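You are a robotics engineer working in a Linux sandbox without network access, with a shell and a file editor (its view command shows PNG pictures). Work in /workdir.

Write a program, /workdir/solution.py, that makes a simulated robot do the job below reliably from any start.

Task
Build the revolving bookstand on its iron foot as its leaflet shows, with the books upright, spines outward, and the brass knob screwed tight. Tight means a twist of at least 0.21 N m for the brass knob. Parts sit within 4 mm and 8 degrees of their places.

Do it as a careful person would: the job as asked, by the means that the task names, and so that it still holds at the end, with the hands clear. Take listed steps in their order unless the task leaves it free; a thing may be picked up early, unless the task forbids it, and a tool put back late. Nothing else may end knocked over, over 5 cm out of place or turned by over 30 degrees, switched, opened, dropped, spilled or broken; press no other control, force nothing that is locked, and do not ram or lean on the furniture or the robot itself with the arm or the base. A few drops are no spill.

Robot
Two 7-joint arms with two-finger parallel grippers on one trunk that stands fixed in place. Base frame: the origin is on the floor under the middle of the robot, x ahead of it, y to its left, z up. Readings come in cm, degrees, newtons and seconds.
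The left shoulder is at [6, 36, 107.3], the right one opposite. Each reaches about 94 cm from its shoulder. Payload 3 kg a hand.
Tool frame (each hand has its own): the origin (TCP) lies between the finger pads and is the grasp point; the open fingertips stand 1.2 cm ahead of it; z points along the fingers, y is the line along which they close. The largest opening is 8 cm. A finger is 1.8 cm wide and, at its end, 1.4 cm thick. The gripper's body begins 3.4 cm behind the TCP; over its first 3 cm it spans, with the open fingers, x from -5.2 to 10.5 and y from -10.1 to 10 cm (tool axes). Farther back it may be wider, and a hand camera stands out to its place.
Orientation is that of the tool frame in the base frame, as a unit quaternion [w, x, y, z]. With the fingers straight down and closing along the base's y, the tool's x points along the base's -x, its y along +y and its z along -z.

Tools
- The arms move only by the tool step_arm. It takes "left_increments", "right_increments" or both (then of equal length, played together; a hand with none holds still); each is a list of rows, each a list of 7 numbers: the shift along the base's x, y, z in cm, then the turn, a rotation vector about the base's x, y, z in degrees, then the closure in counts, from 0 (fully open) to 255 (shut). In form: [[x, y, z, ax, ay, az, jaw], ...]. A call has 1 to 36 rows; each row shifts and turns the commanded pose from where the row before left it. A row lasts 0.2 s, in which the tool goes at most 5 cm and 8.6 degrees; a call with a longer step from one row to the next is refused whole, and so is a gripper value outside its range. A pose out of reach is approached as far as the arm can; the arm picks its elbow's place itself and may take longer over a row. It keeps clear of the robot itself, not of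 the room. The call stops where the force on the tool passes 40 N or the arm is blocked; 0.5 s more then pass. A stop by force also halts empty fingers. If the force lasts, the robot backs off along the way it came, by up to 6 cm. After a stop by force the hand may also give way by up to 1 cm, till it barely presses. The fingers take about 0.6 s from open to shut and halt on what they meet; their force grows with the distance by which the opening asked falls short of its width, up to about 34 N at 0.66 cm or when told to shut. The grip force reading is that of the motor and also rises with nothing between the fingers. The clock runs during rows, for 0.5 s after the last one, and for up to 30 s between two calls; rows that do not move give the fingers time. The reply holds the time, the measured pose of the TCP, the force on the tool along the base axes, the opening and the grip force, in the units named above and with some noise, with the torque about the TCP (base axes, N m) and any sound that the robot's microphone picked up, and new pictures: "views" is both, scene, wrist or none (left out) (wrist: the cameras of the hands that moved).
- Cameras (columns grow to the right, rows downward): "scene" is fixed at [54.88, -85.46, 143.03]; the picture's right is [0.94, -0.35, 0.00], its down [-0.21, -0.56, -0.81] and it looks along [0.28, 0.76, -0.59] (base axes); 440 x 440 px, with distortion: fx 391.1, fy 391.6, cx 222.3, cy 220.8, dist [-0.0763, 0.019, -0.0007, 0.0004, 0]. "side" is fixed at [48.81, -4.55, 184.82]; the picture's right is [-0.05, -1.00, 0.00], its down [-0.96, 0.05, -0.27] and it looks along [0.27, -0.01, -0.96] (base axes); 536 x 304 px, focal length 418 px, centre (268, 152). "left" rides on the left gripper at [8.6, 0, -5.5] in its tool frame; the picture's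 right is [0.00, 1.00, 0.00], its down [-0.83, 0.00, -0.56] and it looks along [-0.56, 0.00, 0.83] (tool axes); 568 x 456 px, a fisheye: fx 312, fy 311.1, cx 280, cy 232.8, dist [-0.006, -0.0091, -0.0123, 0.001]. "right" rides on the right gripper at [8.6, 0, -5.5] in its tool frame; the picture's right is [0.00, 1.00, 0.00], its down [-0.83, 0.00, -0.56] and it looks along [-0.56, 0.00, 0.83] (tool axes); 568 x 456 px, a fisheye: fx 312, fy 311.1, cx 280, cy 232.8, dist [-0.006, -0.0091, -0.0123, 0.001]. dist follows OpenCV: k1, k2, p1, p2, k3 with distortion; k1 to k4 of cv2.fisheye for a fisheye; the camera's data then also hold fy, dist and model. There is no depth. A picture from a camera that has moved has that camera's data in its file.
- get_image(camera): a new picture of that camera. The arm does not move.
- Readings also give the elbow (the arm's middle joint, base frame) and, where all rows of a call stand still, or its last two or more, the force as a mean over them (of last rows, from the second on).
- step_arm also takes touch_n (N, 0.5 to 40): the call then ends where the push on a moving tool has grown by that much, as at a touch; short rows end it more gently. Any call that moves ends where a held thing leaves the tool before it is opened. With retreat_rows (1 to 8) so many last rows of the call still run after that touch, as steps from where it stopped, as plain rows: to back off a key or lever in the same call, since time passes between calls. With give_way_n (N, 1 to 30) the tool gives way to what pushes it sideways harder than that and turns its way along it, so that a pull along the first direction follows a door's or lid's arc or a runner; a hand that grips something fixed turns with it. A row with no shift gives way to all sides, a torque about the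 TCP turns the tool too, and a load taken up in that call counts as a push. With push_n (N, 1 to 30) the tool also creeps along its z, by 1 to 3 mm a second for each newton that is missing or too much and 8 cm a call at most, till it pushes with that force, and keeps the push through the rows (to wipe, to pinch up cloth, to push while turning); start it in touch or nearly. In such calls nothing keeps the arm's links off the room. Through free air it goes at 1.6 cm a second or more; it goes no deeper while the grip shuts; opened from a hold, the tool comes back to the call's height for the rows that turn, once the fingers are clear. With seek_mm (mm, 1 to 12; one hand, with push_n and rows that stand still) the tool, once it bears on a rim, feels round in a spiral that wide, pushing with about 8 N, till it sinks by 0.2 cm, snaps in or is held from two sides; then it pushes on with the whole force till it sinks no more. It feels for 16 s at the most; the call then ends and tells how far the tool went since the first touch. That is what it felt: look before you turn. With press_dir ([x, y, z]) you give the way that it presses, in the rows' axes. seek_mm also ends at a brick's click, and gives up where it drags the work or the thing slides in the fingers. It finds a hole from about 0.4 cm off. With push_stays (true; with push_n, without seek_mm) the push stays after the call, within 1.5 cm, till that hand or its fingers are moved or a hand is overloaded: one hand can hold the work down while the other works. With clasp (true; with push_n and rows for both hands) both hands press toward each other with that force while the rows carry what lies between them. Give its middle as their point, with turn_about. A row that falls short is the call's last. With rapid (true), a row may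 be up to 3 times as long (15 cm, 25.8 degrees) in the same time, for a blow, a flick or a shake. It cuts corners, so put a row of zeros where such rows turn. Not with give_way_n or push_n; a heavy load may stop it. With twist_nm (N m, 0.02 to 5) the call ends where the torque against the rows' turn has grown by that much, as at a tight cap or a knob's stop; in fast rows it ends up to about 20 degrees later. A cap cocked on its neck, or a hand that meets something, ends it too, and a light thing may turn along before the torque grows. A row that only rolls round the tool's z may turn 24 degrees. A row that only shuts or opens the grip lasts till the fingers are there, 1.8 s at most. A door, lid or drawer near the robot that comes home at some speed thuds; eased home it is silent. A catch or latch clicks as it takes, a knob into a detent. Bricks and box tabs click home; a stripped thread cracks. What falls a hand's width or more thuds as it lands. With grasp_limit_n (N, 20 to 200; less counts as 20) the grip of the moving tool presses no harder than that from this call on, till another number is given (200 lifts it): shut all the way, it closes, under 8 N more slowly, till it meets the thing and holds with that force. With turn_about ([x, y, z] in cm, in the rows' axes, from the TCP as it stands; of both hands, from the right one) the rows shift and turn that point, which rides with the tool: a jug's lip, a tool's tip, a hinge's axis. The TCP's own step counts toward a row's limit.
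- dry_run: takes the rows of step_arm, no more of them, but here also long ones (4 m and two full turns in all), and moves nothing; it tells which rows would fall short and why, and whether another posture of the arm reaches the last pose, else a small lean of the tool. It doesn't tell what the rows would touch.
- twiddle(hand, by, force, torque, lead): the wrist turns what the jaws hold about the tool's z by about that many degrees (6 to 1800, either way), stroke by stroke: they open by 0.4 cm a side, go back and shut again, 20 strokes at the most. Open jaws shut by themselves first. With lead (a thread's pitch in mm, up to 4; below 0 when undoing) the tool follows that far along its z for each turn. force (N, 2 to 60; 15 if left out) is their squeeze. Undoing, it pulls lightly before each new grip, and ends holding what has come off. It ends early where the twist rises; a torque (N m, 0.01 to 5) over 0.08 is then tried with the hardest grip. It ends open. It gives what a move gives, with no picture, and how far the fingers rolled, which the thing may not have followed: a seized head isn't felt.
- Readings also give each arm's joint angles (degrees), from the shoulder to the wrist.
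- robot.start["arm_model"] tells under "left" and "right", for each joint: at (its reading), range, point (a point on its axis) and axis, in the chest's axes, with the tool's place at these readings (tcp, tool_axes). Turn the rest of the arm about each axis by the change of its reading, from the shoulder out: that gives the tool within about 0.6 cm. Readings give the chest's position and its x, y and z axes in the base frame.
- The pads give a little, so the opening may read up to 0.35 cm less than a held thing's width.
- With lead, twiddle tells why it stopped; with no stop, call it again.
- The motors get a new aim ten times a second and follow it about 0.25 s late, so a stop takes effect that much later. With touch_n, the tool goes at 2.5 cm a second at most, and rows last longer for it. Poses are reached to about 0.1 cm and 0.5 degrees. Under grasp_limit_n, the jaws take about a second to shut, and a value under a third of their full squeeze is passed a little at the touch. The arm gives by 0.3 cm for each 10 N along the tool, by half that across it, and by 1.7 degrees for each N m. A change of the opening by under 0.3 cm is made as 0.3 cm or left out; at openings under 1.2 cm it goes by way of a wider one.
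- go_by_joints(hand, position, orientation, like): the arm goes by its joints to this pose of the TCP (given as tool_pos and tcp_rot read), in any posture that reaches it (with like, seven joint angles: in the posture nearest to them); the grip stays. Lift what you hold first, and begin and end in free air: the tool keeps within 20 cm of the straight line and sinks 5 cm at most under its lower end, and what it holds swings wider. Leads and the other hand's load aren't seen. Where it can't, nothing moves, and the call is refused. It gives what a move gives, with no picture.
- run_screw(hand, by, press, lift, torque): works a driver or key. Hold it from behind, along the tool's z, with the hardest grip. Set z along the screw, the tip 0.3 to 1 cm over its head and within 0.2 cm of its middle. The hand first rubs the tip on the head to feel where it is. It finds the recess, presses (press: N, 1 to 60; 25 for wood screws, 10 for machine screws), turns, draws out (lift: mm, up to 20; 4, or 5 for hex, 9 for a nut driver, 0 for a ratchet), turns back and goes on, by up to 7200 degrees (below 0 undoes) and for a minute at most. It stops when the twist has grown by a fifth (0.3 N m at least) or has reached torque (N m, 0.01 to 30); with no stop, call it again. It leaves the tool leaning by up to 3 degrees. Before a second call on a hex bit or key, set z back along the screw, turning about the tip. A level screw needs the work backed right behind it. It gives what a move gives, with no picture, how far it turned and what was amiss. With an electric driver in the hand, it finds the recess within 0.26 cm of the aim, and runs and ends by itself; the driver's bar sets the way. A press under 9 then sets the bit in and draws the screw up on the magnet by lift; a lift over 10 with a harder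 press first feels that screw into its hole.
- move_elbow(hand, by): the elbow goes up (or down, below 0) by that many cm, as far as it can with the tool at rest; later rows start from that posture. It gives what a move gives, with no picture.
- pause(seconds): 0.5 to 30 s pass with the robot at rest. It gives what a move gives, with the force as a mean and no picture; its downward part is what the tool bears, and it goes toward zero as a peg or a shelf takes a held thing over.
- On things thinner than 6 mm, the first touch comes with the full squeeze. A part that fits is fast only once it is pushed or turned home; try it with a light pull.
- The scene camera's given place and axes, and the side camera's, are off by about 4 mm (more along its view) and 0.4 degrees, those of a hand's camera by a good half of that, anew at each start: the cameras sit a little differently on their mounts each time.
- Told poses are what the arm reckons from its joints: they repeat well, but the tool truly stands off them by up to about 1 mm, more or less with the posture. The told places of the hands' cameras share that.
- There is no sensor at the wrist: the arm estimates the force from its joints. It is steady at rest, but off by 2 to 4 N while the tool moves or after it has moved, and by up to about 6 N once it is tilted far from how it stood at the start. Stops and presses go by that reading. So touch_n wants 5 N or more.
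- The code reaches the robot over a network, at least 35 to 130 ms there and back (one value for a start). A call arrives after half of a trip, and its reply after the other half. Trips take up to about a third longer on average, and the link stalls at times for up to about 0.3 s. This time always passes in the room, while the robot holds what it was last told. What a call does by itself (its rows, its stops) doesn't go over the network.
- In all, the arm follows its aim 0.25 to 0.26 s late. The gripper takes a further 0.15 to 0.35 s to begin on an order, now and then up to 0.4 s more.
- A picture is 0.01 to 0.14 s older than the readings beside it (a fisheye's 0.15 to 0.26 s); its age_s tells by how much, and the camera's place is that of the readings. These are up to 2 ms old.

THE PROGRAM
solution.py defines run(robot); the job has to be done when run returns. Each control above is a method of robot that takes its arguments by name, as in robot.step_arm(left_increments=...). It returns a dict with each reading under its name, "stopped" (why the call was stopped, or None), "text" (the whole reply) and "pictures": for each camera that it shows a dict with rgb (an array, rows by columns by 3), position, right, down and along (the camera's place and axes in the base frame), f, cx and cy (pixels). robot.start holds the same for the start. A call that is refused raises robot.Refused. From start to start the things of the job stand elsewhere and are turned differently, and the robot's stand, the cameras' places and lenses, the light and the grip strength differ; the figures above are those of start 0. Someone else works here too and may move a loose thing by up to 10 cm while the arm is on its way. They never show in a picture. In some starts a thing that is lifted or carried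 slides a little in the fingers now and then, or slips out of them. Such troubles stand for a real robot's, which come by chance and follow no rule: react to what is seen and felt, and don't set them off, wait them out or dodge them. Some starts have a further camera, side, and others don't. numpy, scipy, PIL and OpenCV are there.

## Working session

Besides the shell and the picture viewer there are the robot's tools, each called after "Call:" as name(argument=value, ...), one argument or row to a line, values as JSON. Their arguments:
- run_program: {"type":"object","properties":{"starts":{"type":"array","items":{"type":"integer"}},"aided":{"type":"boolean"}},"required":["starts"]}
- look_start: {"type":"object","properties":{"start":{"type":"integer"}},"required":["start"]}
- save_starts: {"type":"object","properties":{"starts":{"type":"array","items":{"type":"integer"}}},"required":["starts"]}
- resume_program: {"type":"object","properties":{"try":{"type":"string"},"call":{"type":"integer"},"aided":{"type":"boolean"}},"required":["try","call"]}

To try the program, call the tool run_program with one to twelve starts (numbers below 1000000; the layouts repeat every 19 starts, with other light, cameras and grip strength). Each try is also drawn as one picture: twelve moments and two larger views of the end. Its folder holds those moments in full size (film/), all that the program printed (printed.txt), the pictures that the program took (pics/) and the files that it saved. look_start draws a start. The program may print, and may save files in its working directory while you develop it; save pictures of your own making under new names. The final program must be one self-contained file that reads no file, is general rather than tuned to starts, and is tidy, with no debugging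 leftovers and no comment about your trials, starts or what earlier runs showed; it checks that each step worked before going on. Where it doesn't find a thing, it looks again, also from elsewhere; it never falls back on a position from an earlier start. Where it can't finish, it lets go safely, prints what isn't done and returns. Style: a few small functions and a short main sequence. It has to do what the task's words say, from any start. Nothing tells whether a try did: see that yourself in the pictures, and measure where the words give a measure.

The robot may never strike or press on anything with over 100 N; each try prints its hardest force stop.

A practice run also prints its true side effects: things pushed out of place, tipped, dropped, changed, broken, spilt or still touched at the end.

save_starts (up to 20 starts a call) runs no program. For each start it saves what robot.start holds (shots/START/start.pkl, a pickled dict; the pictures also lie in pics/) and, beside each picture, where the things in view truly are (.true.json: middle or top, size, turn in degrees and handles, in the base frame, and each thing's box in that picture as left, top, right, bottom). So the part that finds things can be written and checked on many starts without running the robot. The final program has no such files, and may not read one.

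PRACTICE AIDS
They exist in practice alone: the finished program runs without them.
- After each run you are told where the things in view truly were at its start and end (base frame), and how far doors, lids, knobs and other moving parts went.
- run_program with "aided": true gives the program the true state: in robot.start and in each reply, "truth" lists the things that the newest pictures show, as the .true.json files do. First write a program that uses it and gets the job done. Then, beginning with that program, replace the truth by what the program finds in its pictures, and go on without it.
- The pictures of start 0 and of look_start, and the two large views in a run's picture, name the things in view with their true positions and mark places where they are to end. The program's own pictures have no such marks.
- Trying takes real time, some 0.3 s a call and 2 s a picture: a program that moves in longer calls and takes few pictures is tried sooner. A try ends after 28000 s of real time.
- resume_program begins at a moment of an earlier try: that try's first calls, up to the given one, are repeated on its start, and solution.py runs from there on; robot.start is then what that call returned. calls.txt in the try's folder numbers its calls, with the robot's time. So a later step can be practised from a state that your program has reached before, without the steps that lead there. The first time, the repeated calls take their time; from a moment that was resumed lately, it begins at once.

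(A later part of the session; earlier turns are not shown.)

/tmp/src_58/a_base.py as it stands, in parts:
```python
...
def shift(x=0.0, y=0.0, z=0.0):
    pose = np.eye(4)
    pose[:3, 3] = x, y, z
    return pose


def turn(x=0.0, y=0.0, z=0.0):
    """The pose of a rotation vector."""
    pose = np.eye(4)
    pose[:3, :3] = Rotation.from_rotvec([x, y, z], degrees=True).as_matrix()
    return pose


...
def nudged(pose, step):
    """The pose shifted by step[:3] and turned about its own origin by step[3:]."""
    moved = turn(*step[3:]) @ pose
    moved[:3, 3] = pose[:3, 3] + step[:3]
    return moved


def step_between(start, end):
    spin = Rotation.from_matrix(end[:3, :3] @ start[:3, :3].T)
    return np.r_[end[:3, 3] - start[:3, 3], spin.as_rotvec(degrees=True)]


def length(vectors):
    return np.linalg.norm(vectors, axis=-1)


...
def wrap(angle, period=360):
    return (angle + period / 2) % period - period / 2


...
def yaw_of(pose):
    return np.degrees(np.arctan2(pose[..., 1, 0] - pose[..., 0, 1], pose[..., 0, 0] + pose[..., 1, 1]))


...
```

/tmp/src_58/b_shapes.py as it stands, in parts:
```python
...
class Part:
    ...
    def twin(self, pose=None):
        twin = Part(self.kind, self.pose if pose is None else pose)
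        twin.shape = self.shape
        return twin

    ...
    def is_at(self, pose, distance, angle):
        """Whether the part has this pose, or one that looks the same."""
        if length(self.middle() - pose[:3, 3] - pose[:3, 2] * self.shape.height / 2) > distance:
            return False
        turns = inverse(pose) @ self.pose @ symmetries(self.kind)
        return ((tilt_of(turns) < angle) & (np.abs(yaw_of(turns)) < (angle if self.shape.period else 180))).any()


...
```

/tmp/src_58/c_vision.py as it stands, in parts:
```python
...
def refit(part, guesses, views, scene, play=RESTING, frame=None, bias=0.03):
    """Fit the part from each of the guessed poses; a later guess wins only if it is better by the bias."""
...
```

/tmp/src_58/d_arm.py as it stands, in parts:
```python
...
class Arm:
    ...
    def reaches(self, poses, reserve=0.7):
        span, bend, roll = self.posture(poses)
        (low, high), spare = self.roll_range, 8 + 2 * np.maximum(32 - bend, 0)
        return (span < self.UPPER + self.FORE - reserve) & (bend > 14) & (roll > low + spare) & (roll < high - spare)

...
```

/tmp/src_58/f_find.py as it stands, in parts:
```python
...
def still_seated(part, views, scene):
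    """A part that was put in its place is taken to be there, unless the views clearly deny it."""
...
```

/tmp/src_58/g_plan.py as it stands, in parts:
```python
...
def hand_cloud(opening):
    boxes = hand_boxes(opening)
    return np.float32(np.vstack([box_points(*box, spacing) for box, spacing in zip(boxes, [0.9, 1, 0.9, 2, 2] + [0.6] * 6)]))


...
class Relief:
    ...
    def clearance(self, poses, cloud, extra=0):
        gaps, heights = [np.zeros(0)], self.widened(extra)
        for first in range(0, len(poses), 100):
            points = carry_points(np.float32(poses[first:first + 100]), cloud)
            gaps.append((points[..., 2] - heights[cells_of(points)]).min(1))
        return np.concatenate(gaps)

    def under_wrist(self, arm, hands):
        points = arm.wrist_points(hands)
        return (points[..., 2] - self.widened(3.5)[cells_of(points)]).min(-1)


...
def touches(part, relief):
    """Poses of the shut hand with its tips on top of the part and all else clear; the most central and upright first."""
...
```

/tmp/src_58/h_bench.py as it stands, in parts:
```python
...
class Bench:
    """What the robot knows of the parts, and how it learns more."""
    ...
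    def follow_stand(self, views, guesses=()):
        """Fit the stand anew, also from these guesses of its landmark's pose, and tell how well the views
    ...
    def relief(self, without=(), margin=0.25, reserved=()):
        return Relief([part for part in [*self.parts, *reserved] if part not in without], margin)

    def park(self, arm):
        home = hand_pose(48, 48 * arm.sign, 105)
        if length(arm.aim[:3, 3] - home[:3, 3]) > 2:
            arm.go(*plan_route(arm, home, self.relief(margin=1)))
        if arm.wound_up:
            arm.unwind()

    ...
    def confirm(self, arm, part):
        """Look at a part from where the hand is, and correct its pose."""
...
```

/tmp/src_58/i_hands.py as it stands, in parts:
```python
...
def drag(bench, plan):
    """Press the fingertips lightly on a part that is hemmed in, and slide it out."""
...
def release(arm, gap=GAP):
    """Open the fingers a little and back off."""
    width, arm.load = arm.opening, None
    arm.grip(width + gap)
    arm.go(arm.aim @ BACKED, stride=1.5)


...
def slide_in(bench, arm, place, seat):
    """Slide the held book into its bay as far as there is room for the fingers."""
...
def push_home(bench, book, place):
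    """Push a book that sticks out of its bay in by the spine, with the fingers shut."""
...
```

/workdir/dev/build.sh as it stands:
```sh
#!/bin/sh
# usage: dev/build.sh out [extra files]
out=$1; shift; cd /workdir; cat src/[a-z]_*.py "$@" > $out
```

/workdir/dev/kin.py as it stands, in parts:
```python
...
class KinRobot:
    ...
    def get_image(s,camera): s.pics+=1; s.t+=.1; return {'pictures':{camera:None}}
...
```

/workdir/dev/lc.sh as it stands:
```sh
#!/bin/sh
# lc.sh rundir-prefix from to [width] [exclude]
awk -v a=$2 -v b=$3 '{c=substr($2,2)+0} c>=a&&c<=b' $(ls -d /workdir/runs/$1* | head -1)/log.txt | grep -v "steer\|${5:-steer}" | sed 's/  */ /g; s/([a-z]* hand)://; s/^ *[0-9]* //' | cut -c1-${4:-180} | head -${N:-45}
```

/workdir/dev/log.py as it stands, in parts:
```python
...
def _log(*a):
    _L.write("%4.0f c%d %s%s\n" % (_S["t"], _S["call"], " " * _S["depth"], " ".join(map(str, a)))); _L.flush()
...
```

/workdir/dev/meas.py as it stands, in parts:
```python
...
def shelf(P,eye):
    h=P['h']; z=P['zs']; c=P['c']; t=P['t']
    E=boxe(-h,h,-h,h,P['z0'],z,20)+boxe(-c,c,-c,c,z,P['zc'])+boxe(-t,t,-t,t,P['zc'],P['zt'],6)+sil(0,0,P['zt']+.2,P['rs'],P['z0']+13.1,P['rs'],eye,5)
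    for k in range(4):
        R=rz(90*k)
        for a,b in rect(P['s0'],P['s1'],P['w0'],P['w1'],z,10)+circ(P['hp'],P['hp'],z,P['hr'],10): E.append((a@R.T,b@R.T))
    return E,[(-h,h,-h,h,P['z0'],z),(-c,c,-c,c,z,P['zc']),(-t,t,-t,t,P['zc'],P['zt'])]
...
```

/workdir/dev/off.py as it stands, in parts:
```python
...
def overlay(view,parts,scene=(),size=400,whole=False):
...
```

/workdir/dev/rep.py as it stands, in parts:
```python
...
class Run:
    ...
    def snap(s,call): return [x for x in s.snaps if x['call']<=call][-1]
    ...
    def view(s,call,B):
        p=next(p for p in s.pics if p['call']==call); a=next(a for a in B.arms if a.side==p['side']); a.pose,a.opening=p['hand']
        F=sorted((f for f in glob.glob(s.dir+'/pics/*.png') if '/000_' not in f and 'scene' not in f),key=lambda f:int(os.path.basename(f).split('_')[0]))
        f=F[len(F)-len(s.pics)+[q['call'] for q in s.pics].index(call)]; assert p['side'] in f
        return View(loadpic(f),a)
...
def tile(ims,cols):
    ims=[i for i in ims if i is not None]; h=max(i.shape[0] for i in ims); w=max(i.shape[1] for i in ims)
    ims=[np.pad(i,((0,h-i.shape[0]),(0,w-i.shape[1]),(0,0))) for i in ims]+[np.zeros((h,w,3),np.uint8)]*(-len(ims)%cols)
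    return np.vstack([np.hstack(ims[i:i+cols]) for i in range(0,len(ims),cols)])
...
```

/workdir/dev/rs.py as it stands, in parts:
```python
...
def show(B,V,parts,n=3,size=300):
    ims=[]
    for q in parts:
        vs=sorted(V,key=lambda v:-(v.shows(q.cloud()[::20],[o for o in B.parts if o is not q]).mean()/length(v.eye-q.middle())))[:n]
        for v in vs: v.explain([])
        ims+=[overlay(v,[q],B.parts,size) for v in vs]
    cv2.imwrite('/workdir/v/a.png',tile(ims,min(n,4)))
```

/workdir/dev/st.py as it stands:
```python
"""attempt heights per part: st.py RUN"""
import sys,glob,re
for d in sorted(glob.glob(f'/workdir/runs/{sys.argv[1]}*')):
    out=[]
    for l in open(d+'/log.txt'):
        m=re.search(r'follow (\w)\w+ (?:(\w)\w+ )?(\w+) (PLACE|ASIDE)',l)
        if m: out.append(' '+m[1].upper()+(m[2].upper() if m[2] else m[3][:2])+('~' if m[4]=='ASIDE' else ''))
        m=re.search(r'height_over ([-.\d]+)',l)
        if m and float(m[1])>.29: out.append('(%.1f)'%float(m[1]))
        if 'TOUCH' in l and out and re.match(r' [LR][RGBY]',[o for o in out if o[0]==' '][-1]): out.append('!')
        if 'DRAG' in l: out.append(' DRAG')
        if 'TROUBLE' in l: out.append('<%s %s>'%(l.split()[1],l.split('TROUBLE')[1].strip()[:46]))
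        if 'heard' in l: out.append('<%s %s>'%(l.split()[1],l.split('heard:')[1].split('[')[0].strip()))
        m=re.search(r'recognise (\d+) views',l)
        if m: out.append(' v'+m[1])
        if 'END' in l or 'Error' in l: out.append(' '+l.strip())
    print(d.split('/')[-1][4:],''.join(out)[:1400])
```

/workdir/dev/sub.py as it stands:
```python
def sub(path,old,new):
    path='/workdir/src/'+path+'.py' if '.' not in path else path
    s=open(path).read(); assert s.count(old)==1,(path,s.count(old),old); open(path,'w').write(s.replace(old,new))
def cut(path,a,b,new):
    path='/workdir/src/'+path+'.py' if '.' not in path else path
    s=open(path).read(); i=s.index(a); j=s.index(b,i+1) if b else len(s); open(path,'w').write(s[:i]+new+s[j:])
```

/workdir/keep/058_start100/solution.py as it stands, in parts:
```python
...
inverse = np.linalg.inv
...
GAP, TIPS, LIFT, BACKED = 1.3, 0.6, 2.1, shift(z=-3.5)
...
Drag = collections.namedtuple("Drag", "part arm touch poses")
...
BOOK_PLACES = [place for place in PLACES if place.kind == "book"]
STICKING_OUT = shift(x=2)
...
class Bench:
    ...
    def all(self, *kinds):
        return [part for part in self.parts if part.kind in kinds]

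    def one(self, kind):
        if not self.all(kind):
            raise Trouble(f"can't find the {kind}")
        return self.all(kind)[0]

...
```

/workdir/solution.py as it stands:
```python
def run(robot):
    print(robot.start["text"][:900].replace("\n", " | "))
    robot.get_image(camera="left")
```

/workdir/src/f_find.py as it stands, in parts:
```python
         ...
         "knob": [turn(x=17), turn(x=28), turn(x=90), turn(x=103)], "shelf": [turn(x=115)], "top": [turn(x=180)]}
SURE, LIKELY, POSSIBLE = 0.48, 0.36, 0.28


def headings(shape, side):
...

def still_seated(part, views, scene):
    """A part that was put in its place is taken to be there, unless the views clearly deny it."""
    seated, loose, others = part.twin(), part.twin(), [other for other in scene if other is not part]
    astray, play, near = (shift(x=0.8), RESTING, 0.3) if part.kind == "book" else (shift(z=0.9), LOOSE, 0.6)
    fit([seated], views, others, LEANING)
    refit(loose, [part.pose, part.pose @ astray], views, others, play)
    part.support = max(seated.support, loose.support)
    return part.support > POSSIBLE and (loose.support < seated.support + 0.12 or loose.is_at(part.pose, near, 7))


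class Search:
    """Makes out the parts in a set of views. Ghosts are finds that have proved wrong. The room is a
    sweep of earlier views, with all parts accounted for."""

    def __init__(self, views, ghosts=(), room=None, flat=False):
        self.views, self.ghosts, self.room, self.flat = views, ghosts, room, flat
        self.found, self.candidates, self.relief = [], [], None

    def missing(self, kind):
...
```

Call:
resume_program(
  try="058_start103",
  call=463,
)

```text
start 103: the program ran to its end; ended at 848 s after 1 calls; force stops 0; side effects: case book green is still touched; picture: runs/061_start103/film.png
truly, at the start (base frame, cm): iron foot middle [82.9, -2.7, 77.4], turned 99.0 degrees; turning shelf middle [80.4, 15.3, 81.6], turned -87.0 degrees; divider panel middle [72.7, 29.7, 79.8], turned -89.0 degrees; divider panel middle [77.0, 29.8, 79.8], turned -89.0 degrees; divider panel middle [81.3, 29.9, 79.8], turned -89.0 degrees; divider panel middle [85.6, 29.9, 79.8], turned -89.0 degrees; corner post middle [73.9, -41.8, 80.1], turned -89.0 degrees; corner post middle [78.2, -41.7, 80.1], turned -89.0 degrees; corner post middle [82.5, -41.6, 80.1], turned -89.0 degrees; corner post middle [86.8, -41.6, 80.1], turned -89.0 degrees; red miniature book middle [68.1, 13.9, 78.7], turned -145.0 degrees; red miniature book middle [70.7, -33.2, 78.7], turned -117.0 degrees; blue miniature book middle [64.4, -23.0, 78.7], turned -14.0 degrees; blue miniature book middle [65.7, 29.1, 78.7], turned -69.0 degrees; yellow miniature book middle [60.0, -0.6, 78.7], turned 60.0 degrees; yellow miniature book middle [65.6, -40.9, 78.7], turned 52.0 degrees
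truly, at the end (base frame, cm): iron foot middle [69.2, -2.0, 77.4], turned -82.0 degrees; turning shelf middle [69.2, -2.0, 83.6], turned 57.0 degrees; divider panel middle [70.6, 2.3, 82.0], turned 58.0 degrees; divider panel middle [73.5, -3.5, 82.0], turned 148.0 degrees; divider panel middle [64.9, -0.6, 82.0], turned 148.0 degrees; divider panel middle [67.7, -6.4, 82.0], turned -123.0 degrees; corner post middle [71.2, -11.2, 82.1], turned -121.0 degrees; corner post middle [60.1, -4.1, 82.1], turned 163.0 degrees; corner post middle [67.2, 7.1, 82.1], turned -47.0 degrees; corner post middle [78.3, 0.0, 82.1], turned -77.0 degrees; red miniature book middle [67.8, 3.9, 82.1], turned -123.0 degrees; red miniature book middle [66.0, 1.1, 82.1], turned -122.0 degrees; blue miniature book middle [66.0, -5.2, 82.1], turned -32.0 degrees; blue miniature book middle [63.2, -3.6, 82.1], turned -32.0 degrees; yellow miniature book middle [79.8, -16.2, 78.7], turned 0.0 degrees; yellow miniature book middle [65.6, -40.9, 78.7], turned 52.0 degrees
time: 848.1 | left_tool_pos: [77.59, 3.18, 87.68] | left_tcp_rot: [-0.006, 0.878, 0.479, -0.006] | left_ft_force: [0.4, 3.1, -1.4] | left_ft_torque: [-0.38, 0.05, -0.02] | left_opening: 2.92 | left_gripper_force: 31.1 | left_joint angles: [25.9, 60.9, -2.6, 51.5, 2.6, 68.6, -99.1] | left_elbow: [34.6, 22.51, 115.48] | right_tool_pos: [48.0, -47.89, 105.09] | right_tcp_rot: [0.0, 0.001, 1.0, -0.001] | right_ft_force: [1.3, 0.3, 0.5] | right_ft_torque: [-0.15, -0.12, 0.1] | right_opening: 0.53 | right_gripper_force: 0.0 | right_joint angles: [-43.7, -20.0, 26.7, 140.8, 10.4, 57.5, -23.9] | right_elbow: [5.82, -30.71, 139.5] | left joints allow a turn about the tool's z of: [120.0, -230.0] | chest position: [-0.01, 0.02, 107.31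] | chest axes: [[1.0, 0.0, 0.0], [0.0, 1.0, 0.0], [0.0, 0.0, 1.0]]
```

```bash
cd /workdir/dev; cat > x8.py <<'EOF'
def dev_run(robot):
    bench = Bench(robot); arm = bench.arms[0]; shelf = bench.one("shelf")
    place = BOOK_PLACES[5]; book = arm.load
    slide_in(bench, arm, place, place.pose @ STICKING_OUT); release(arm, GAP / 2); book.pose = shelf.pose @ place.pose @ STICKING_OUT
    push_home(bench, book, place)
    def tell(tag):
        T = robot.r.get_image(camera="scene")["truth"]; out = []
        sh = [x for x in T if "shelf" in x["name"]]
        if not sh: return _log("TT", tag, "unseen")
        sh = sh[0]
        for x in T:
            if "red min" in x["name"] or "blue min" in x["name"]:
                a = sh["yaw"] + 90 * round((x["yaw"] - 90 - sh["yaw"]) / 90); u, w, _ = turn(z=-a)[:3, :3] @ np.subtract(x["centre"], sh["centre"])
                out.append("%s(%.2f %.2f %.0f)" % (x["name"][0], u - 4.45, w + (1.03 if w > -2.6 else 4.24), x["yaw"] - 90 - a))
        _log("TT", tag, sh["centre"], sh["yaw"], *sorted(out))
    def slide(place, x, y, yaw):
        book = min(bench.all("book"), key=lambda b: length((b.pose - shelf.pose @ place.pose)[:3, 3]))
        step = step_between(book.pose, shelf.pose @ place.pose @ shift(x, y) @ turn(z=yaw))
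        path = np.array([nudged(book.pose, s * step) for s in np.linspace(0, 1, 5)]); relief = bench.relief([book])
        hands = touches(book, relief)
        for arm in sorted(bench.arms, key=lambda arm: -arm.sign * book.pose[1, 3]):
            fine = inverse(book.pose) @ hands
            for pose in path[::-1]:
                fine = fine[arm.reaches(pose @ fine) & (relief.under_wrist(arm, pose @ fine) > 0)]
                fine = fine[relief.clearance(pose @ fine, hand_cloud(TIPS)) > 0.3]
            if len(fine):
                drag(bench, Drag(book, arm, fine[0], inverse(book.pose) @ path)); bench.confirm(arm, book); bench.park(arm); return book
        _log("TT no touch")
    bench.park(arm); tell("start")
    for place in (BOOK_PLACES[3], BOOK_PLACES[1]):
        book = slide(place, .3, -.35, 11); tell("skewed")
        if place is BOOK_PLACES[3]:
            p = book.pose
            try: push_home(bench, book, place)
            except Trouble: pass
            book.pose = p @ shift(-.3); bench.park(arm); tell("pushed")
        slide(place, 0, 0, 0); tell("back")
    slide(BOOK_PLACES[2], .5, 0, 0); tell("inner out")
    slide(BOOK_PLACES[2], 0, 0, 0); tell("inner back")
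EOF
python3 res.py 058_start103 462 x8.py
```

```text
state of steer 462
```

Call:
resume_program(
  try="058_start103",
  call=462,
  aided=true,
)

```text
start 103: the program ran to its end; ended at 1046 s after 93 calls; force stops 0; side effects: none; picture: runs/062_start103/film.png
truly, at the start (base frame, cm): iron foot middle [82.9, -2.7, 77.4], turned 99.0 degrees; turning shelf middle [80.4, 15.3, 81.6], turned -87.0 degrees; divider panel middle [72.7, 29.7, 79.8], turned -89.0 degrees; divider panel middle [77.0, 29.8, 79.8], turned -89.0 degrees; divider panel middle [81.3, 29.9, 79.8], turned -89.0 degrees; divider panel middle [85.6, 29.9, 79.8], turned -89.0 degrees; corner post middle [73.9, -41.8, 80.1], turned -89.0 degrees; corner post middle [78.2, -41.7, 80.1], turned -89.0 degrees; corner post middle [82.5, -41.6, 80.1], turned -89.0 degrees; corner post middle [86.8, -41.6, 80.1], turned -89.0 degrees; red miniature book middle [68.1, 13.9, 78.7], turned -145.0 degrees; red miniature book middle [70.7, -33.2, 78.7], turned -117.0 degrees; blue miniature book middle [64.4, -23.0, 78.7], turned -14.0 degrees; blue miniature book middle [65.7, 29.1, 78.7], turned -69.0 degrees; yellow miniature book middle [60.0, -0.6, 78.7], turned 60.0 degrees; yellow miniature book middle [65.6, -40.9, 78.7], turned 52.0 degrees
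truly, at the end (base frame, cm): iron foot middle [69.2, -2.0, 77.4], turned -82.0 degrees; turning shelf middle [69.2, -1.9, 83.6], turned 58.0 degrees; divider panel middle [70.7, 2.5, 82.0], turned 58.0 degrees; divider panel middle [73.5, -3.3, 82.0], turned 148.0 degrees; divider panel middle [64.8, -0.5, 82.0], turned 148.0 degrees; divider panel middle [67.8, -6.2, 82.0], turned -122.0 degrees; corner post middle [66.8, -19.1, 75.6], turned 179.0 degrees; corner post middle [60.1, -4.0, 82.1], turned -150.0 degrees; corner post middle [67.1, 7.2, 82.1], turned -42.0 degrees; corner post middle [78.3, 0.2, 82.1], turned -86.0 degrees; red miniature book middle [67.6, 4.1, 82.1], turned -123.0 degrees; red miniature book middle [65.9, 1.2, 82.1], turned -122.0 degrees; blue miniature book middle [65.9, -5.0, 82.1], turned -30.0 degrees; blue miniature book middle [63.2, -3.3, 82.1], turned -32.0 degrees; yellow miniature book middle [79.8, -16.2, 78.7], turned 0.0 degrees; yellow miniature book middle [65.6, -40.9, 78.7], turned 52.0 degrees
```

```bash
cd /workdir; sed 's/  */ /g' runs/062_start103/log.txt | grep -v "steer\|look_at\|sight" | cut -c1-200
```

```text
 0 c0 slide_in 
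 857 c9 push_home 
 870 c16 -> check green book [75.18 -0.45 78.30 y57.8 t0.0] s0.76/53 
 877 c17 TT start [69.2, -1.9, 83.6] 58.0 b(-0.07 -0.13 1) b(0.09 -0.00 0) r(-0.05 0.03 1) r(-0.09 0.10 -1)
 877 c17 drag DRAG left red book [67.71 4.00 78.30 y147.8 t0.0] -> [67.65 4.45 78.30 y158.8 t0.0] touch [68.09 4.12 87.12 y-105.0 t0.0]
 886 c20 -> confirm red book [67.80 4.00 78.30 y149.1 t0.0] s0.58/47 T[ 0.1 0. -0. ]
 891 c22 * l 9 row 9 (left hand): TOUCH [68.2, 4.15, 87.17] F [-0.3, 0.5, -1.4] o 0.62
 896 c26 -> confirm red book [67.81 4.22 78.30 y154.2 t0.1] s0.72/70 T[ 0.12 0.03 -0. ]
 903 c27 TT skewed [69.2, -1.9, 83.6] 58.0 b(-0.07 -0.13 1) b(0.09 -0.00 0) r(-0.09 0.10 -1) r(0.05 -0.14 5)
 903 c27 push_home 
 916 c34 -> check red book [67.75 4.11 78.30 y147.6 t0.0] s0.78/70 T[-0.05 0.01 -0. ]
 922 c35 TT pushed [69.2, -1.9, 83.6] 58.0 b(-0.07 -0.13 1) b(0.09 -0.00 0) r(-0.08 -0.11 4) r(-0.09 0.10 -1)
 922 c35 drag DRAG left red book [68.08 4.09 78.30 y154.2 t0.1] -> [67.75 4.11 78.30 y147.6 t0.0] touch [68.44 4.26 87.12 y45.0 t0.0]
 928 c38 -> confirm red book [67.87 4.17 78.30 y152.0 t0.0] s0.74/30 T[ 0.07 0.07 -0. ]
 933 c40 * l 9 row 9 (left hand): TOUCH [68.21, 4.39, 87.13] F [-0.5, 0.5, 0.2] o 0.62
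 938 c44 -> confirm red book [67.56 4.20 78.30 y146.4 t0.0] s0.82/59 T[-0.04 0.1 -0. ]
 945 c45 TT back [69.2, -1.9, 83.6] 58.0 b(-0.07 -0.13 1) b(0.09 -0.00 0) r(-0.09 0.10 -1) r(0.09 -0.00 -1)
 945 c45 drag DRAG right blue book [63.25 -3.33 78.30 y-122.0 t0.0] -> [62.79 -3.40 78.30 y-111.0 t0.0] touch [63.12 -2.95 87.12 y165.0 t0.0]
 954 c48 -> confirm blue book [63.61 -3.52 78.30 y-121.6 t0.0] s0.63/38 T[ 0.41 -0.02 0. ]
 964 c54 -> confirm blue book [63.16 -3.31 78.30 y-113.1 t0.0] s0.64/34 T[ 0.16 -0.01 -0. ]
 971 c55 TT skewed [69.2, -1.9, 83.6] 58.0 b(0.01 -0.07 2) b(0.02 -0.28 7) r(-0.01 0.15 0) r(0.17 0.05 -1)
 971 c55 drag DRAG right blue book [63.16 -3.31 78.30 y-113.1 t0.0] -> [63.27 -3.59 78.30 y-121.6 t0.0] touch [62.97 -2.97 87.12 y180.0 t0.0]
 980 c58 -> confirm blue book [63.13 -3.29 78.30 y-114.9 t0.0] s0.69/33 T[ 0.13 0.01 -0. ]
 985 c60 * r 9 row 9 (right hand): TOUCH [62.95, -2.98, 87.08] F [1.2, 0.1, 1.5] o 0.53
 990 c64 -> confirm blue book [63.38 -3.41 78.30 y-122.8 t0.0] s0.56/41 T[ 0.29 -0.11 -0. ]
 997 c65 TT back [69.2, -1.9, 83.6] 58.0 b(-0.03 -0.19 3) b(0.01 -0.07 2) r(-0.01 0.15 0) r(0.17 0.05 -1)
 997 c65 drag DRAG left red book [65.94 1.14 78.30 y148.5 t0.0] -> [65.52 1.40 78.30 y148.5 t0.0] touch [66.62 1.57 87.35 y45.0 t20.0]
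1003 c68 -> confirm red book [66.09 1.38 78.30 y148.6 t0.0] s0.70/17 T[ 0.19 0.18 -0. ]
1008 c70 * l 9 row 8 (left hand): TOUCH [66.72, 1.82, 87.38] F [-1.5, 1.1, -0.1] o 0.62
1013 c74 -> confirm red book [66.06 1.39 78.30 y147.7 t0.0] s0.73/21 T[ 0.16 0.19 -0. ]
1020 c75 TT inner out [69.2, -1.9, 83.6] 58.0 b(-0.03 -0.19 3) b(-0.07 -0.13 2) r(-0.01 0.15 0) r(0.17 0.05 -1)
1020 c75 drag DRAG left red book [66.06 1.39 78.30 y147.7 t0.0] -> [65.94 1.40 78.30 y148.3 t0.0] touch [65.51 2.18 87.35 y-150.0 t20.0]
1029 c78 -> confirm red book [66.00 1.14 78.30 y147.9 t0.0] s0.70/38 T[ 0.1 -0.05 -0. ]
1034 c80 * l 9 row 9 (left hand): TOUCH [65.42, 1.84, 87.39] F [-0.3, 1.5, -0.1] o 0.62
1039 c84 -> confirm red book [65.98 1.12 78.30 y148.1 t0.0] s0.74/39 T[ 0.08 -0.08 -0. ]
1046 c85 TT inner back [69.2, -1.9, 83.6] 58.0 b(-0.07 -0.13 2) b(-0.08 -0.11 0) r(-0.01 0.15 0) r(0.09 -0.00 -1)
1046 c85 END cpu 5 pics 15
```

```bash
cd /workdir/dev; N=30 sh lc.sh 058_start106 255 306 170 "sight"; grep "check post\|recognise [TF]" ../keep/058_start106/log.txt | cut -c1-330; python3 rep.py 058_start106 post,shelf 279 353 414 441
```

```text
c256 insert 
c257 -> look_at_load s0.61/21 dhold [ 0.24 -0.08 -0.39 0.42 -1.85 0.01]
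c259 -> look_at_load s0.72/21 dhold [ 0.22 -0.04 -0.39 0.34 -2. 0.02]
c264 * r 6 row 4  TOUCH [67.28, 6.58, 87.33] F [-0.8, 0.3, 3.0] o 1.2
c265 -> height_over 1.16
c267 -> look_at_load s0.73/21 dhold [ 0.19 -0.07 -0.38 0.57 -2.26 0.02]
c269 * r 6 row 4  TOUCH [67.21, 6.61, 87.32] F [-0.7, -0.1, 2.7] o 1.2
c270 -> height_over 1.15
c272 -> look_at_load s0.56/21 dhold [ 0.05 -0.11 -0.13 0.79 -2.24 0.01]
c276 -> height_over -0.03
c279 !! follow the post doesn't seem to sit in its place
c279 TROUBLE the post doesn't seem to sit in its place
c279 let_go 
  54 c28  -> recognise True placed 0; weak/tilted: post [73.23 -37.76 75.40 y90.0 t0.0] s0.41/150 T[-0.07 -0.16  0.  ]
 584 c309  -> recognise True placed 6; weak/tilted: 
 620 c330   -> check post [59.89 -4.05 77.39 y-123.1 t0.1] s0.78/21 T[-0.02 -0.04 -0.01]
 708 c383  -> recognise True placed 8; weak/tilted: 
 817 c446  -> recognise True placed 9; weak/tilted: 
1313 c708  -> recognise True placed 17; weak/tilted: 
1634 c789  -> recognise True placed 19; weak/tilted: Traceback (most recent call last):
  File "/workdir/dev/rep.py", line 29, in <module>
    B=R.bench(c); v=R.view(c,B); parts=[q for q in B.parts if q.kind in kinds or ('load' in kinds and q is v.arm.load) or ('all' in kinds and q.kind not in('table','mat'))]
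                    ~~~~~~^^^^^
  File "/workdir/dev/rep.py", line 16, in view
    p=next(p for p in s.pics if p['call']==call); a=next(a for a in B.arms if a.side==p['side']); a.pose,a.opening=p['hand']
StopIteration
```

View /workdir/v/a.png

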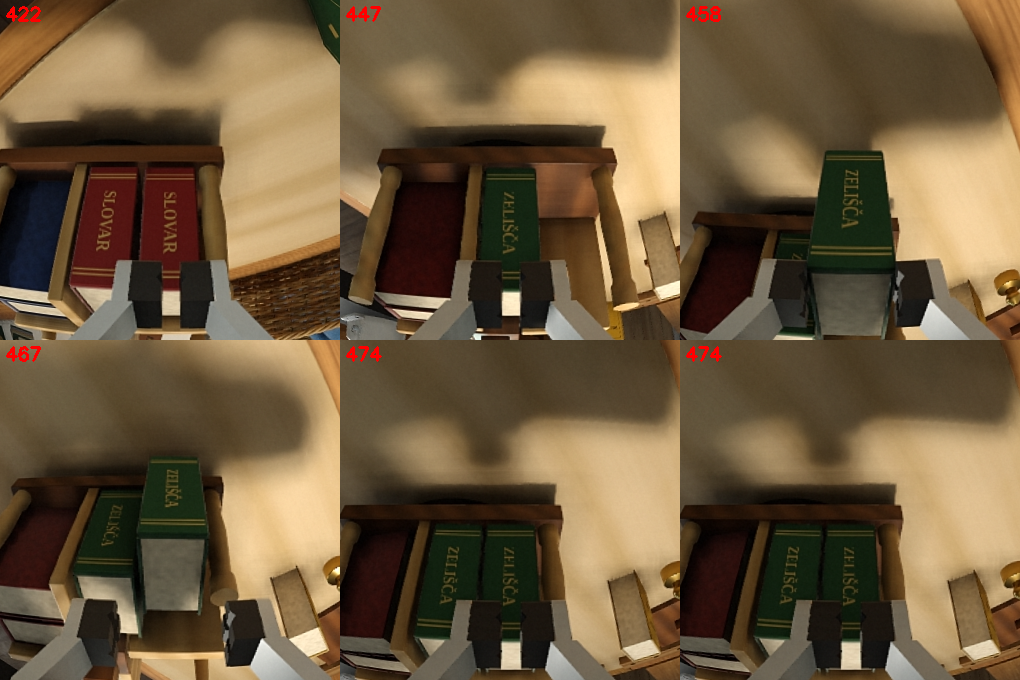

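```bash
cd /workdir/dev; cat > ck.py <<'EOF'
from rep import *
R=Run(sys.argv[1]); ims=[]
for c in map(int,sys.argv[2:]):
    B=R.bench(c); v=R.view(c,B); q=v.arm.load; v.arm.load=None; sh=B.one('shelf')
    pl=min((p for p in PLACES if p.kind==q.kind),key=lambda p:length((sh.pose@p.pose-q.pose)[:3,3])); q.pose=sh.pose@pl.pose
    p0=sh.pose; s=B.follow_stand([v]); others=[o for o in B.parts if o is not q]
    a,b=q.twin(),q.twin(); fit([a],[v],others,LEANING); refit(b,[q.pose,q.pose@shift(z=.9)],[v],others,LOOSE)
    print(c,'stand %.2f'%s,step_between(p0,sh.pose),'seated %.2f loose %.2f'%(a.support,b.support),step_between(q.pose,b.pose),'mount',step_between(np.eye(4),v.arm.mount))
    ims.append(overlay(v,[q,sh],B.parts,420))
cv2.imwrite('/workdir/v/a.png',tile(ims,3))
EOF
python3 ck.py 058_start106 279 353 414; grep "confirm post\|pick T\|look_at_load\|sight" ../keep/058_start106/log.txt | awk '{c=substr($2,2)+0} c>=245&&c<=414' | sed 's/  */ /g' | cut -c1-130 | head -32
```

```text
279 stand 0.53 [ 0.   -0.04  0.    0.    0.   -0.04] seated 0.62 loose 0.75 [-0.13  0.22  0.67 -1.84 -0.74  0.  ] mount [-0.    0.01 -0.22 -0.25 -0.24  0.08]
353 stand 0.53 [-0.05  0.02  0.   -0.   -0.    0.53] seated 0.52 loose 0.67 [ 0.17  0.04  0.76 -0.2   1.19 -0.  ] mount [-0.    0.01 -0.22 -0.25 -0.24  0.08]
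414 stand 0.60 [ 0.01  0.01  0.   -0.   -0.    0.21] seated 0.61 loose 0.74 [ 0.04 -0.22  0.59  1.6   0.32  0.  ] mount [-0.    0.01 -0.22 -0.25 -0.24  0.08]
 491 c249 -> confirm post [81.85 -37.70 75.40 y30.0 t0.0] s0.51/27 T[-0.05 0. 0. ]
 496 c252 -> pick True o1.20 [81.87 -37.76 84.45 y30.0 t0.4]
 497 c254 -> look_at_load s0.52/22 dhold [-0.05 0.01 -0. -0.07 -0.22 0. ]
 507 c257 -> look_at_load s0.61/21 dhold [ 0.24 -0.08 -0.39 0.42 -1.85 0.01]
 507 c257 -> sight shelf [69.04 -2.17 76.90 y56.6 t0.0] s0.78/174 T[ 0.04 -0.07 -0.02] | rel [1.13 -1.02 2.06 y149.8 t2.1]
 510 c259 -> look_at_load s0.72/21 dhold [ 0.22 -0.04 -0.39 0.34 -2. 0.02]
 510 c259 -> sight shelf [69.08 -2.17 76.90 y56.7 t0.0] s0.78/174 T[ 0.08 -0.07 -0.02] | rel [-0.17 -0.01 1.29 y149.8 t0.7]
 517 c267 -> look_at_load s0.73/21 dhold [ 0.19 -0.07 -0.38 0.57 -2.26 0.02]
 517 c267 -> sight shelf [69.09 -2.11 76.91 y57.7 t0.0] s0.78/174 T[ 0.09 -0.01 -0.02] | rel [0.03 0.07 1.28 y149.2 t0.4]
 522 c272 -> look_at_load s0.56/21 dhold [ 0.05 -0.11 -0.13 0.79 -2.24 0.01]
 522 c272 -> sight shelf [69.06 -2.14 76.91 y56.8 t0.0] s0.78/174 T[ 0.06 -0.04 -0.02] | rel [0.06 0.10 1.21 y150.7 t0.2]
 598 c313 -> confirm post [77.44 -37.77 75.55 y60.0 t0.3] s0.55/27 T[-0.15 -0.15 0.15]
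 602 c316 -> pick True o1.20 [77.53 -37.73 84.48 y59.9 t0.3]
 604 c318 -> look_at_load s0.61/21 dhold [ 0.03 -0.01 0. 0.15 0.21 -0. ]
 612 c321 -> look_at_load s0.72/21 dhold [-0.07 -0.06 0. 0.32 -0.33 0. ]
 612 c321 -> sight shelf [69.03 -2.09 76.89 y56.8 t0.1] s0.78/174 T[ 0.02 0.01 -0.03] | rel [0.90 -0.76 1.66 y134.8 t0.6]
 613 c323 -> look_at_load s0.77/21 dhold [-0.02 -0.05 0. 0.32 0.01 -0. ]
 613 c323 -> sight shelf [69.02 -2.10 76.89 y56.7 t0.1] s0.78/174 T[ 0.01 0. -0.03] | rel [-0.09 -0.05 1.25 y134.9 t0.2]
 629 c334 -> confirm post [86.12 -37.84 75.59 y105.0 t0.2] s0.56/28 T[-0.09 -0.15 0.19]
 633 c337 -> pick True o1.17 [86.05 -37.96 84.64 y104.5 t14.8]
 635 c339 -> look_at_load s0.57/21 dhold [-0.01 0.01 -0. -0.04 -0.03 -0.01]
 642 c342 -> look_at_load s0.65/21 dhold [ 0.06 0.04 0.02 -0.04 0.4 -0.01]
 642 c342 -> sight shelf [69.03 -2.21 76.90 y56.8 t0.1] s0.78/174 T[ 0.02 -0.11 -0.03] | rel [0.97 -0.78 1.65 y135.1 t0.4]
 644 c344 -> look_at_load s0.67/21 dhold [0.07 0.04 0.02 0.04 0.44 0.01]
 644 c344 -> sight shelf [69.01 -2.21 76.90 y56.8 t0.1] s0.78/174 T[ 0.01 -0.1 -0.03] | rel [-0.01 0.04 1.31 y135.2 t0.2]
 724 c387 -> confirm post [73.27 -37.74 75.58 y-105.0 t1.2] s0.50/27 T[-0.01 -0.05 0.18]
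 728 c390 -> pick True o1.17 [73.28 -37.55 84.59 y-105.2 t1.2]
 730 c392 -> look_at_load s0.47/20 dhold [-0. -0.01 -0. 0.09 0.01 -0. ]
 740 c395 -> look_at_load s0.63/20 dhold [ 0. -0.03 -0. 0.23 0.08 -0. ]
 740 c395 -> sight shelf [68.95 -2.23 76.87 y57.1 t0.1] s0.78/174 T[ 0.05 -0.12 -0.05] | rel [0.86 -0.86 1.68 y134.7 t0.3]
 742 c397 -> look_at_load s0.65/20 dhold [ 0.03 -0.05 -0. 0.36 0.3 -0. ]
 742 c397 -> sight shelf [68.97 -2.23 76.88 y57.2 t0.1] s0.78/174 T[ 0.07 -0.13 -0.05] | rel [-0.01 -0.01 1.29 y135.1 t0.5]
```

View /workdir/v/a.png

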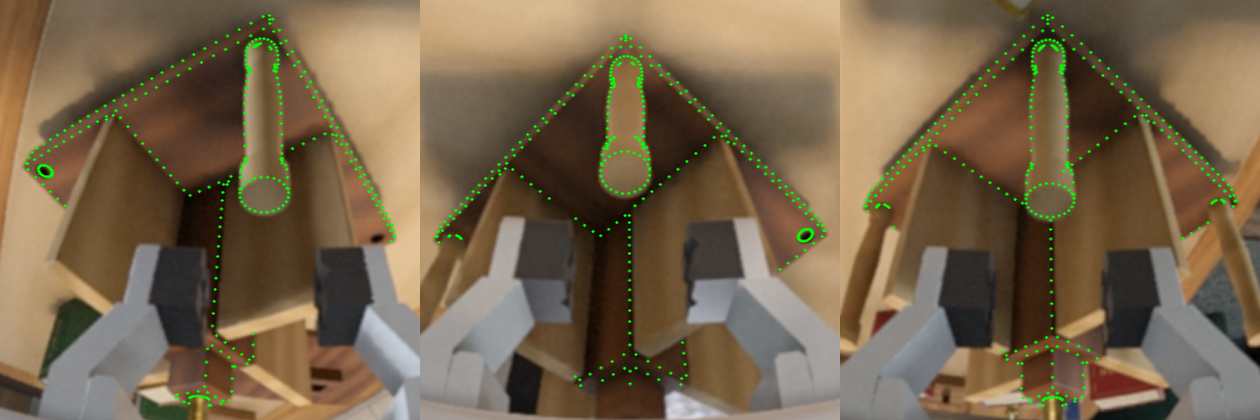

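```bash
cd /workdir/dev; N=40 sh lc.sh 058_start101 598 652 150; python3 st.py 054 055 056 058 | grep -o "[LR]kn([^ ]*" | tr '\n' ' '; for r in 054 055 056; do python3 st.py $r | grep -o "[LR]kn([^ ]*" | tr '\n' ' '; done
```

```text
c599 insert 
c600 -> look_at_load s0.59/18 dhold [-0.01 -0.01 -0. -0.16 0.14 -0. ]
c600 -> sight shelf [68.74 0.86 76.91 y-128.6 t0.1] s0.64/79 T[ 0.23 -0.13 -0.02] | rel [-0.03 -0.07 2.16 y-15.0 t0.6]
c602 -> look_at_load s0.60/18 dhold [-0. -0.02 -0. -0.2 0.4 -0.01]
c602 -> sight shelf [68.73 0.83 76.91 y-129.0 t0.1] s0.64/79 T[ 0.22 -0.16 -0.01] | rel [-0.03 -0.09 1.71 y-14.6 t0.3]
c607 * r 8 row 4  TOUCH [68.76, 0.89, 91.68] F [-2.2, 0.3, -0.3] o 2.77
c608 -> height_over 1.25
c610 -> look_at_load s0.62/18 dhold [-0. -0.03 -0. -0.19 0.51 -0.01]
c610 -> sight shelf [68.74 0.83 76.92 y-129.0 t0.1] s0.64/79 T[ 0.24 -0.15 -0.01] | rel [-0.01 -0.03 1.70 y-15.1 t0.4]
c612 * r 8 row 4  TOUCH [68.77, 0.83, 91.69] F [-1.4, -0.5, -0.4] o 2.77
c613 -> height_over 1.25
c615 -> look_at_load s0.61/18 dhold [ 0. -0.01 -0. -0.15 0.88 -0.01]
c615 -> sight shelf [68.74 0.82 76.92 y-129.0 t0.2] s0.64/79 T[ 0.23 -0.16 -0.01] | rel [0.00 0.02 1.73 y-15.1 t0.5]
c620 * r 8 row 4  TOUCH [68.72, 0.85, 91.67] F [-1.3, 0.1, 0.7] o 2.77
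c621 -> height_over 1.23
c623 -> look_at_load s0.62/18 dhold [-0. 0. -0. -0.18 0.64 -0.01]
c623 -> sight shelf [68.73 0.82 76.93 y-128.9 t0.2] s0.64/79 T[ 0.22 -0.16 0. ] | rel [0.00 -0.11 1.79 y-15.6 t0.3]
c626 * r 8 row 4  TOUCH [68.73, 0.74, 91.67] F [-1.0, -0.5, -0.2] o 2.77
c627 -> height_over 1.22
c629 -> look_at_load s0.61/18 dhold [ 0.01 -0.01 -0. -0.23 1.28 -0.01]
c629 -> sight shelf [68.71 0.85 76.93 y-129.0 t0.2] s0.64/79 T[ 0.2 -0.23 0.01] | rel [0.10 0.09 1.77 y-15.1 t0.5]
c631 * r 8 row 4  TOUCH [68.82, 0.98, 91.65] F [-2.1, 0.2, -0.5] o 2.77
c632 -> height_over 1.20
c634 -> look_at_load s0.62/18 dhold [ 0.02 -0.03 -0. -0.29 1.49 -0.01]
c634 -> sight shelf [68.73 0.83 76.94 y-128.9 t0.2] s0.64/79 T[ 0.22 -0.25 0.01] | rel [-0.15 -0.00 1.76 y-15.2 t0.4]
c636 * r 8 row 7  TOUCH [68.54, 0.85, 91.25] F [-0.9, -0.2, 0.2] o 2.77
c637 -> height_over 0.79
c639 steady_stand 
c644 * twiddle {'hand': 'right', 'by': 1080, 'lead': 1.25, 'torque': 0.28} None ['fingers rolled: 900.0']
c645 * twiddle {'hand': 'right', 'by': 1080, 'lead': 1.25, 'torque': 0.28} None ['fingers rolled: 720.0']
c646 * twiddle {'hand': 'right', 'by': 1080, 'lead': 1.25, 'torque': 0.28} the grip shut on nothing ['fingers rolled: 180.0']
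c647 * twiddle {'hand': 'right', 'by': 1080, 'lead': 1.25, 'torque': 0.28} the twist at the wrist rose to the torque asked for ['fingers rolled: 63.0'
Rkn(0.8) Lkn(0.8) Rkn(0.7) Rkn(1.3)(1.3)(1.3)(1.3)(1.3)(1.3)(1.3)(1.3)(1.3)(1.3)<c823 Rkn(1.1)(1.4)(1.4)(1.3)(1.3)(1.3)(1.3)(1.3)(1.3)(1.3)<c941 Rkn(0.8) Rkn(0.8) Lkn(0.8) Rkn(0.7) Rkn(1.3)(1.3)(1.3)(1.3)(1.3)(1.3)(1.3)(1.3)(1.3)(1.3)<c823 Rkn(1.1)(1.4)(1.4)(1.3)(1.3)(1.3)(1.3)(1.3)(1.3)(1.3)<c941 Rkn(0.8) Rkn(0.8) Lkn(0.9) Rkn(0.8) Rkn(0.8) Lkn(1.3)(0.8) Lkn(1.3)(0.8) Rkn(0.8) Rkn(1.4)(0.9) Lkn(0.8) Lkn(0.8) Rkn(0.8) Rkn(0.8) 
```

```bash
cd /workdir/dev; cat > kn.py <<'EOF'
from rep import *
for d in sorted(glob.glob('/workdir/keep/05[4568]_*')):
    try: R=Run(d.split('/')[-1])
    except Exception: continue
    xs=[(x,s,a) for x in R.snaps for s,a in x['arms'].items() if a['load'] is not None and x['parts'][a['load']][0]=='knob' and x['tag'] in('sight','height_over')]
    if not xs or not R.truths: continue
    c0=xs[0][0]['call']; T=[t for c,TT in R.truths if c<=c0 for t in TT if 'shelf' in t['name']][-1]
    x,s,a=xs[1]; H=a['pose']; top=[p for k,p,*_ in x['parts'] if k=='top'][0]; pre=[p for k,p,*_ in R.snap(c0-1)['parts'] if k=='top'][0]
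    end=xs[-1][2]['pose']; f=lambda p:(H[:3,:3].T@(np.array(p)-T['centre']))[:2]
    print(d[-12:],s[0],x['call'],'tries',sum(y[0]['tag']=='height_over' for y in xs),'yaw%4.0f'%wrap(yaw_of(top)-yaw_of(H@FINGERS_DOWN),90),'before',f(pre[:3,3]),'sight',f(top[:3,3]),'hold',a['hold'][:3,3],'tcp in',f(end[:3,3]),'mz %.2f'%a['mount'][2,3])
EOF
python3 kn.py | sed 's/  */ /g'; python3 rep.py 058_start101 top,knob 602 610
```

```text
/054_start85 r 619 tries 1 yaw 2 before [-0.09 0.14] sight [-0.14 0.09] hold [-0.08 0.07 1.34] tcp in [-0.02 0.06] mz 0.25
/054_start87 l 657 tries 1 yaw -15 before [-0.08 -0.03] sight [-0.11 0. ] hold [-0.01 0.09 1.24] tcp in [-0.04 0. ] mz 0.12
/054_start88 r 700 tries 1 yaw 1 before [0.02 0.1 ] sight [-0. 0.07] hold [0.08 0.04 1.39] tcp in [-0.16 0.01] mz 0.53
/054_start89 r 751 tries 21 yaw 14 before [ 0.22 -0.03] sight [0.23 0.68] hold [0.19 0.06 1.41] tcp in [ 0.35 -0.06] mz 0.24
/055_start90 r 615 tries 1 yaw 14 before [-0.09 -0.05] sight [-0.08 0.11] hold [0.08 0.1 1.27] tcp in [-0.07 0.02] mz -0.12
/055_start91 l 1019 tries 1 yaw -15 before [-0.03 0.01] sight [-0.02 0.06] hold [0.07 0.09 1.35] tcp in [-0.03 0.04] mz 0.06
/055_start92 r 620 tries 1 yaw 16 before [-0.08 -0.05] sight [0.03 0.06] hold [0.08 0.05 1.27] tcp in [-0.06 0.02] mz -0.47
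/055_start93 r 633 tries 1 yaw -0 before [ 0.04 -0.02] sight [-0.01 -0.01] hold [-0.02 0.04 1.32] tcp in [ 0.03 -0.14] mz -0.21
/055_start94 l 1164 tries 2 yaw -15 before [-0.01 0.03] sight [0.06 0.07] hold [0.17 0.06 1.3 ] tcp in [0.06 0.04] mz 0.45
/055_start95 l 865 tries 2 yaw -15 before [-0.12 -0. ] sight [-0.01 0.1 ] hold [0.13 0.07 1.32] tcp in [-0.03 0.07] mz 0.59
056_start102 r 620 tries 1 yaw 30 before [-0.05 0. ] sight [-0.08 -0.01] hold [0.01 0.03 1.38] tcp in [-0.05 -0. ] mz 0.12
056_start104 r 637 tries 2 yaw 0 before [0.05 0.14] sight [0.09 0.21] hold [0.12 0.04 1.2 ] tcp in [0.17 0.2 ] mz 0.02
056_start105 l 661 tries 1 yaw -15 before [0.13 0.06] sight [0.14 0.01] hold [-0.01 0.02 1.38] tcp in [0.17 0.08] mz -0.05
/056_start96 l 959 tries 1 yaw 0 before [ 0.03 -0.02] sight [ 0.07 -0.01] hold [-0.02 0.08 1.36] tcp in [ 0.18 -0.04] mz 0.44
/056_start97 r 635 tries 1 yaw 15 before [0.04 0.02] sight [-0.04 0.13] hold [-0.18 0.04 1.41] tcp in [0.06 0.02] mz -0.29
/056_start98 r 778 tries 1 yaw 14 before [-0.04 0.19] sight [-0.04 0.21] hold [-0. 0.05 1.34] tcp in [0.02 0.23] mz -0.08
058_start100 r 933 tries 1 yaw 15 before [-0.06 0.05] sight [0.05 0.14] hold [0.17 0.16 1.43] tcp in [-0.08 0.03] mz -0.17
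058_start101 r 602 tries 6 yaw 15 before [0.18 0.13] sight [0.13 0.24] hold [-0.02 -0.02 1.35] tcp in [0.05 0.12] mz 0.04
058_start103 r 607 tries 1 yaw 15 before [0.03 0.16] sight [0.07 0.17] hold [-0.03 0.04 1.41] tcp in [0.22 0.11] mz -0.41
058_start106 l 745 tries 1 yaw -16 before [0.08 0.11] sight [0.09 0.02] hold [0.01 0.03 1.33] tcp in [ 0.18 -0.03] mz 0.14
```

View /workdir/v/a.png

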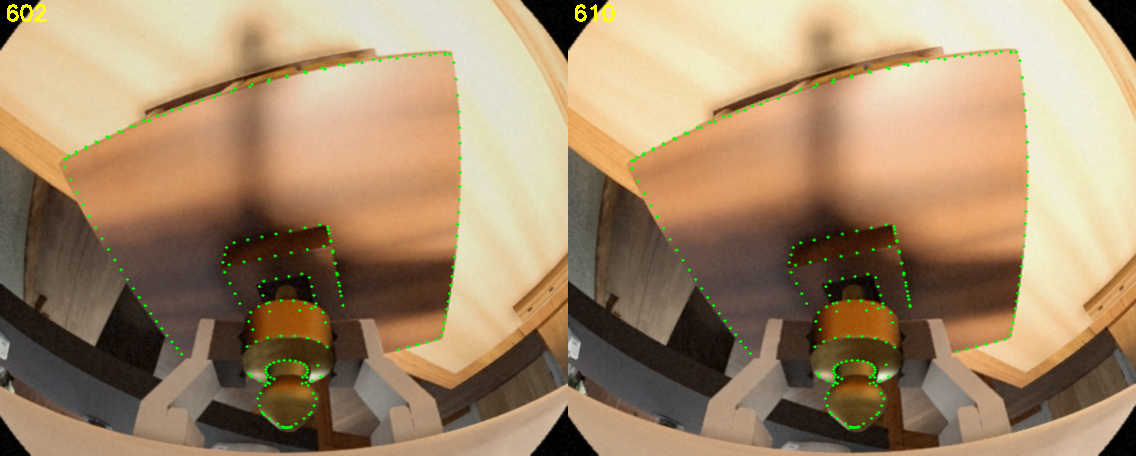

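```bash
cd /workdir/dev; python3 - <<'EOF'
from sub import *
cut('f_find','def still_seated','class Search','''def still_seated(part, views, scene):
    """A part that was put in its place is taken to be there, unless the views clearly deny it: then it gets the pose that they show."""
    seated, loose, others = part.twin(), part.twin(), [other for other in scene if other is not part]
    fit([seated], views, others, LEANING)
    if part.kind == "book":
        refit(loose, [part.pose @ shift(out) @ turn(z=yaw) for out in (0, 0.4, 0.8) for yaw in (0, -9, 9)], views, others)
    else:
        refit(loose, [part.pose, part.pose @ shift(z=0.9)], views, others, LOOSE)
    part.support = max(seated.support, loose.support)
    if loose.support > seated.support + (0.2 if part.kind == "post" else 0.1) and not loose.is_at(part.pose, *TOLERANCES[part.kind]):
        part.pose = loose.pose
        return False
    return part.support > POSSIBLE


''')
sub('f_find','SURE, LIKELY, POSSIBLE = 0.48, 0.36, 0.28\n','SURE, LIKELY, POSSIBLE = 0.48, 0.36, 0.28\nTOLERANCES = {"book": (0.3, 6), "divider": (0.6, 7), "post": (0.6, 7), "top": (0.38, 7), "knob": (0.38, 7)}\n')
EOF
grep -n "is_at(" ../src/*.py | cut -c1-190
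```

```text
../src/b_shapes.py:153:    def is_at(self, pose, distance, angle):
../src/f_find.py:53:    if loose.support > seated.support + (0.2 if part.kind == "post" else 0.1) and not loose.is_at(part.pose, *TOLERANCES[part.kind]):
../src/f_find.py:83:        doubt = 0.12 * sum(ghost.kind == part.kind and part.is_at(ghost.pose, 1, 15) for ghost in self.ghosts)
../src/h_bench.py:57:        return next((part for part in parts if part.colour == place.colour and part.is_at(pose, 0.38, 7)), None)
../src/h_bench.py:63:                     if book.colour == place.colour and book.is_at(pose @ shift(out), 0.45, 10)), None)
../src/i_hands.py:29:    if part.colour != colour or not part.is_at(before, 1, 10) or lifts(hand[None], plan.spread, bench.relief([part], 0)) > 0.2:
../src/i_hands.py:50:    if part.is_at(before, 0.7, 7):
../src/i_hands.py:216:    if not knob.is_at(shelf.pose @ place.pose, 0.6, 8):
```

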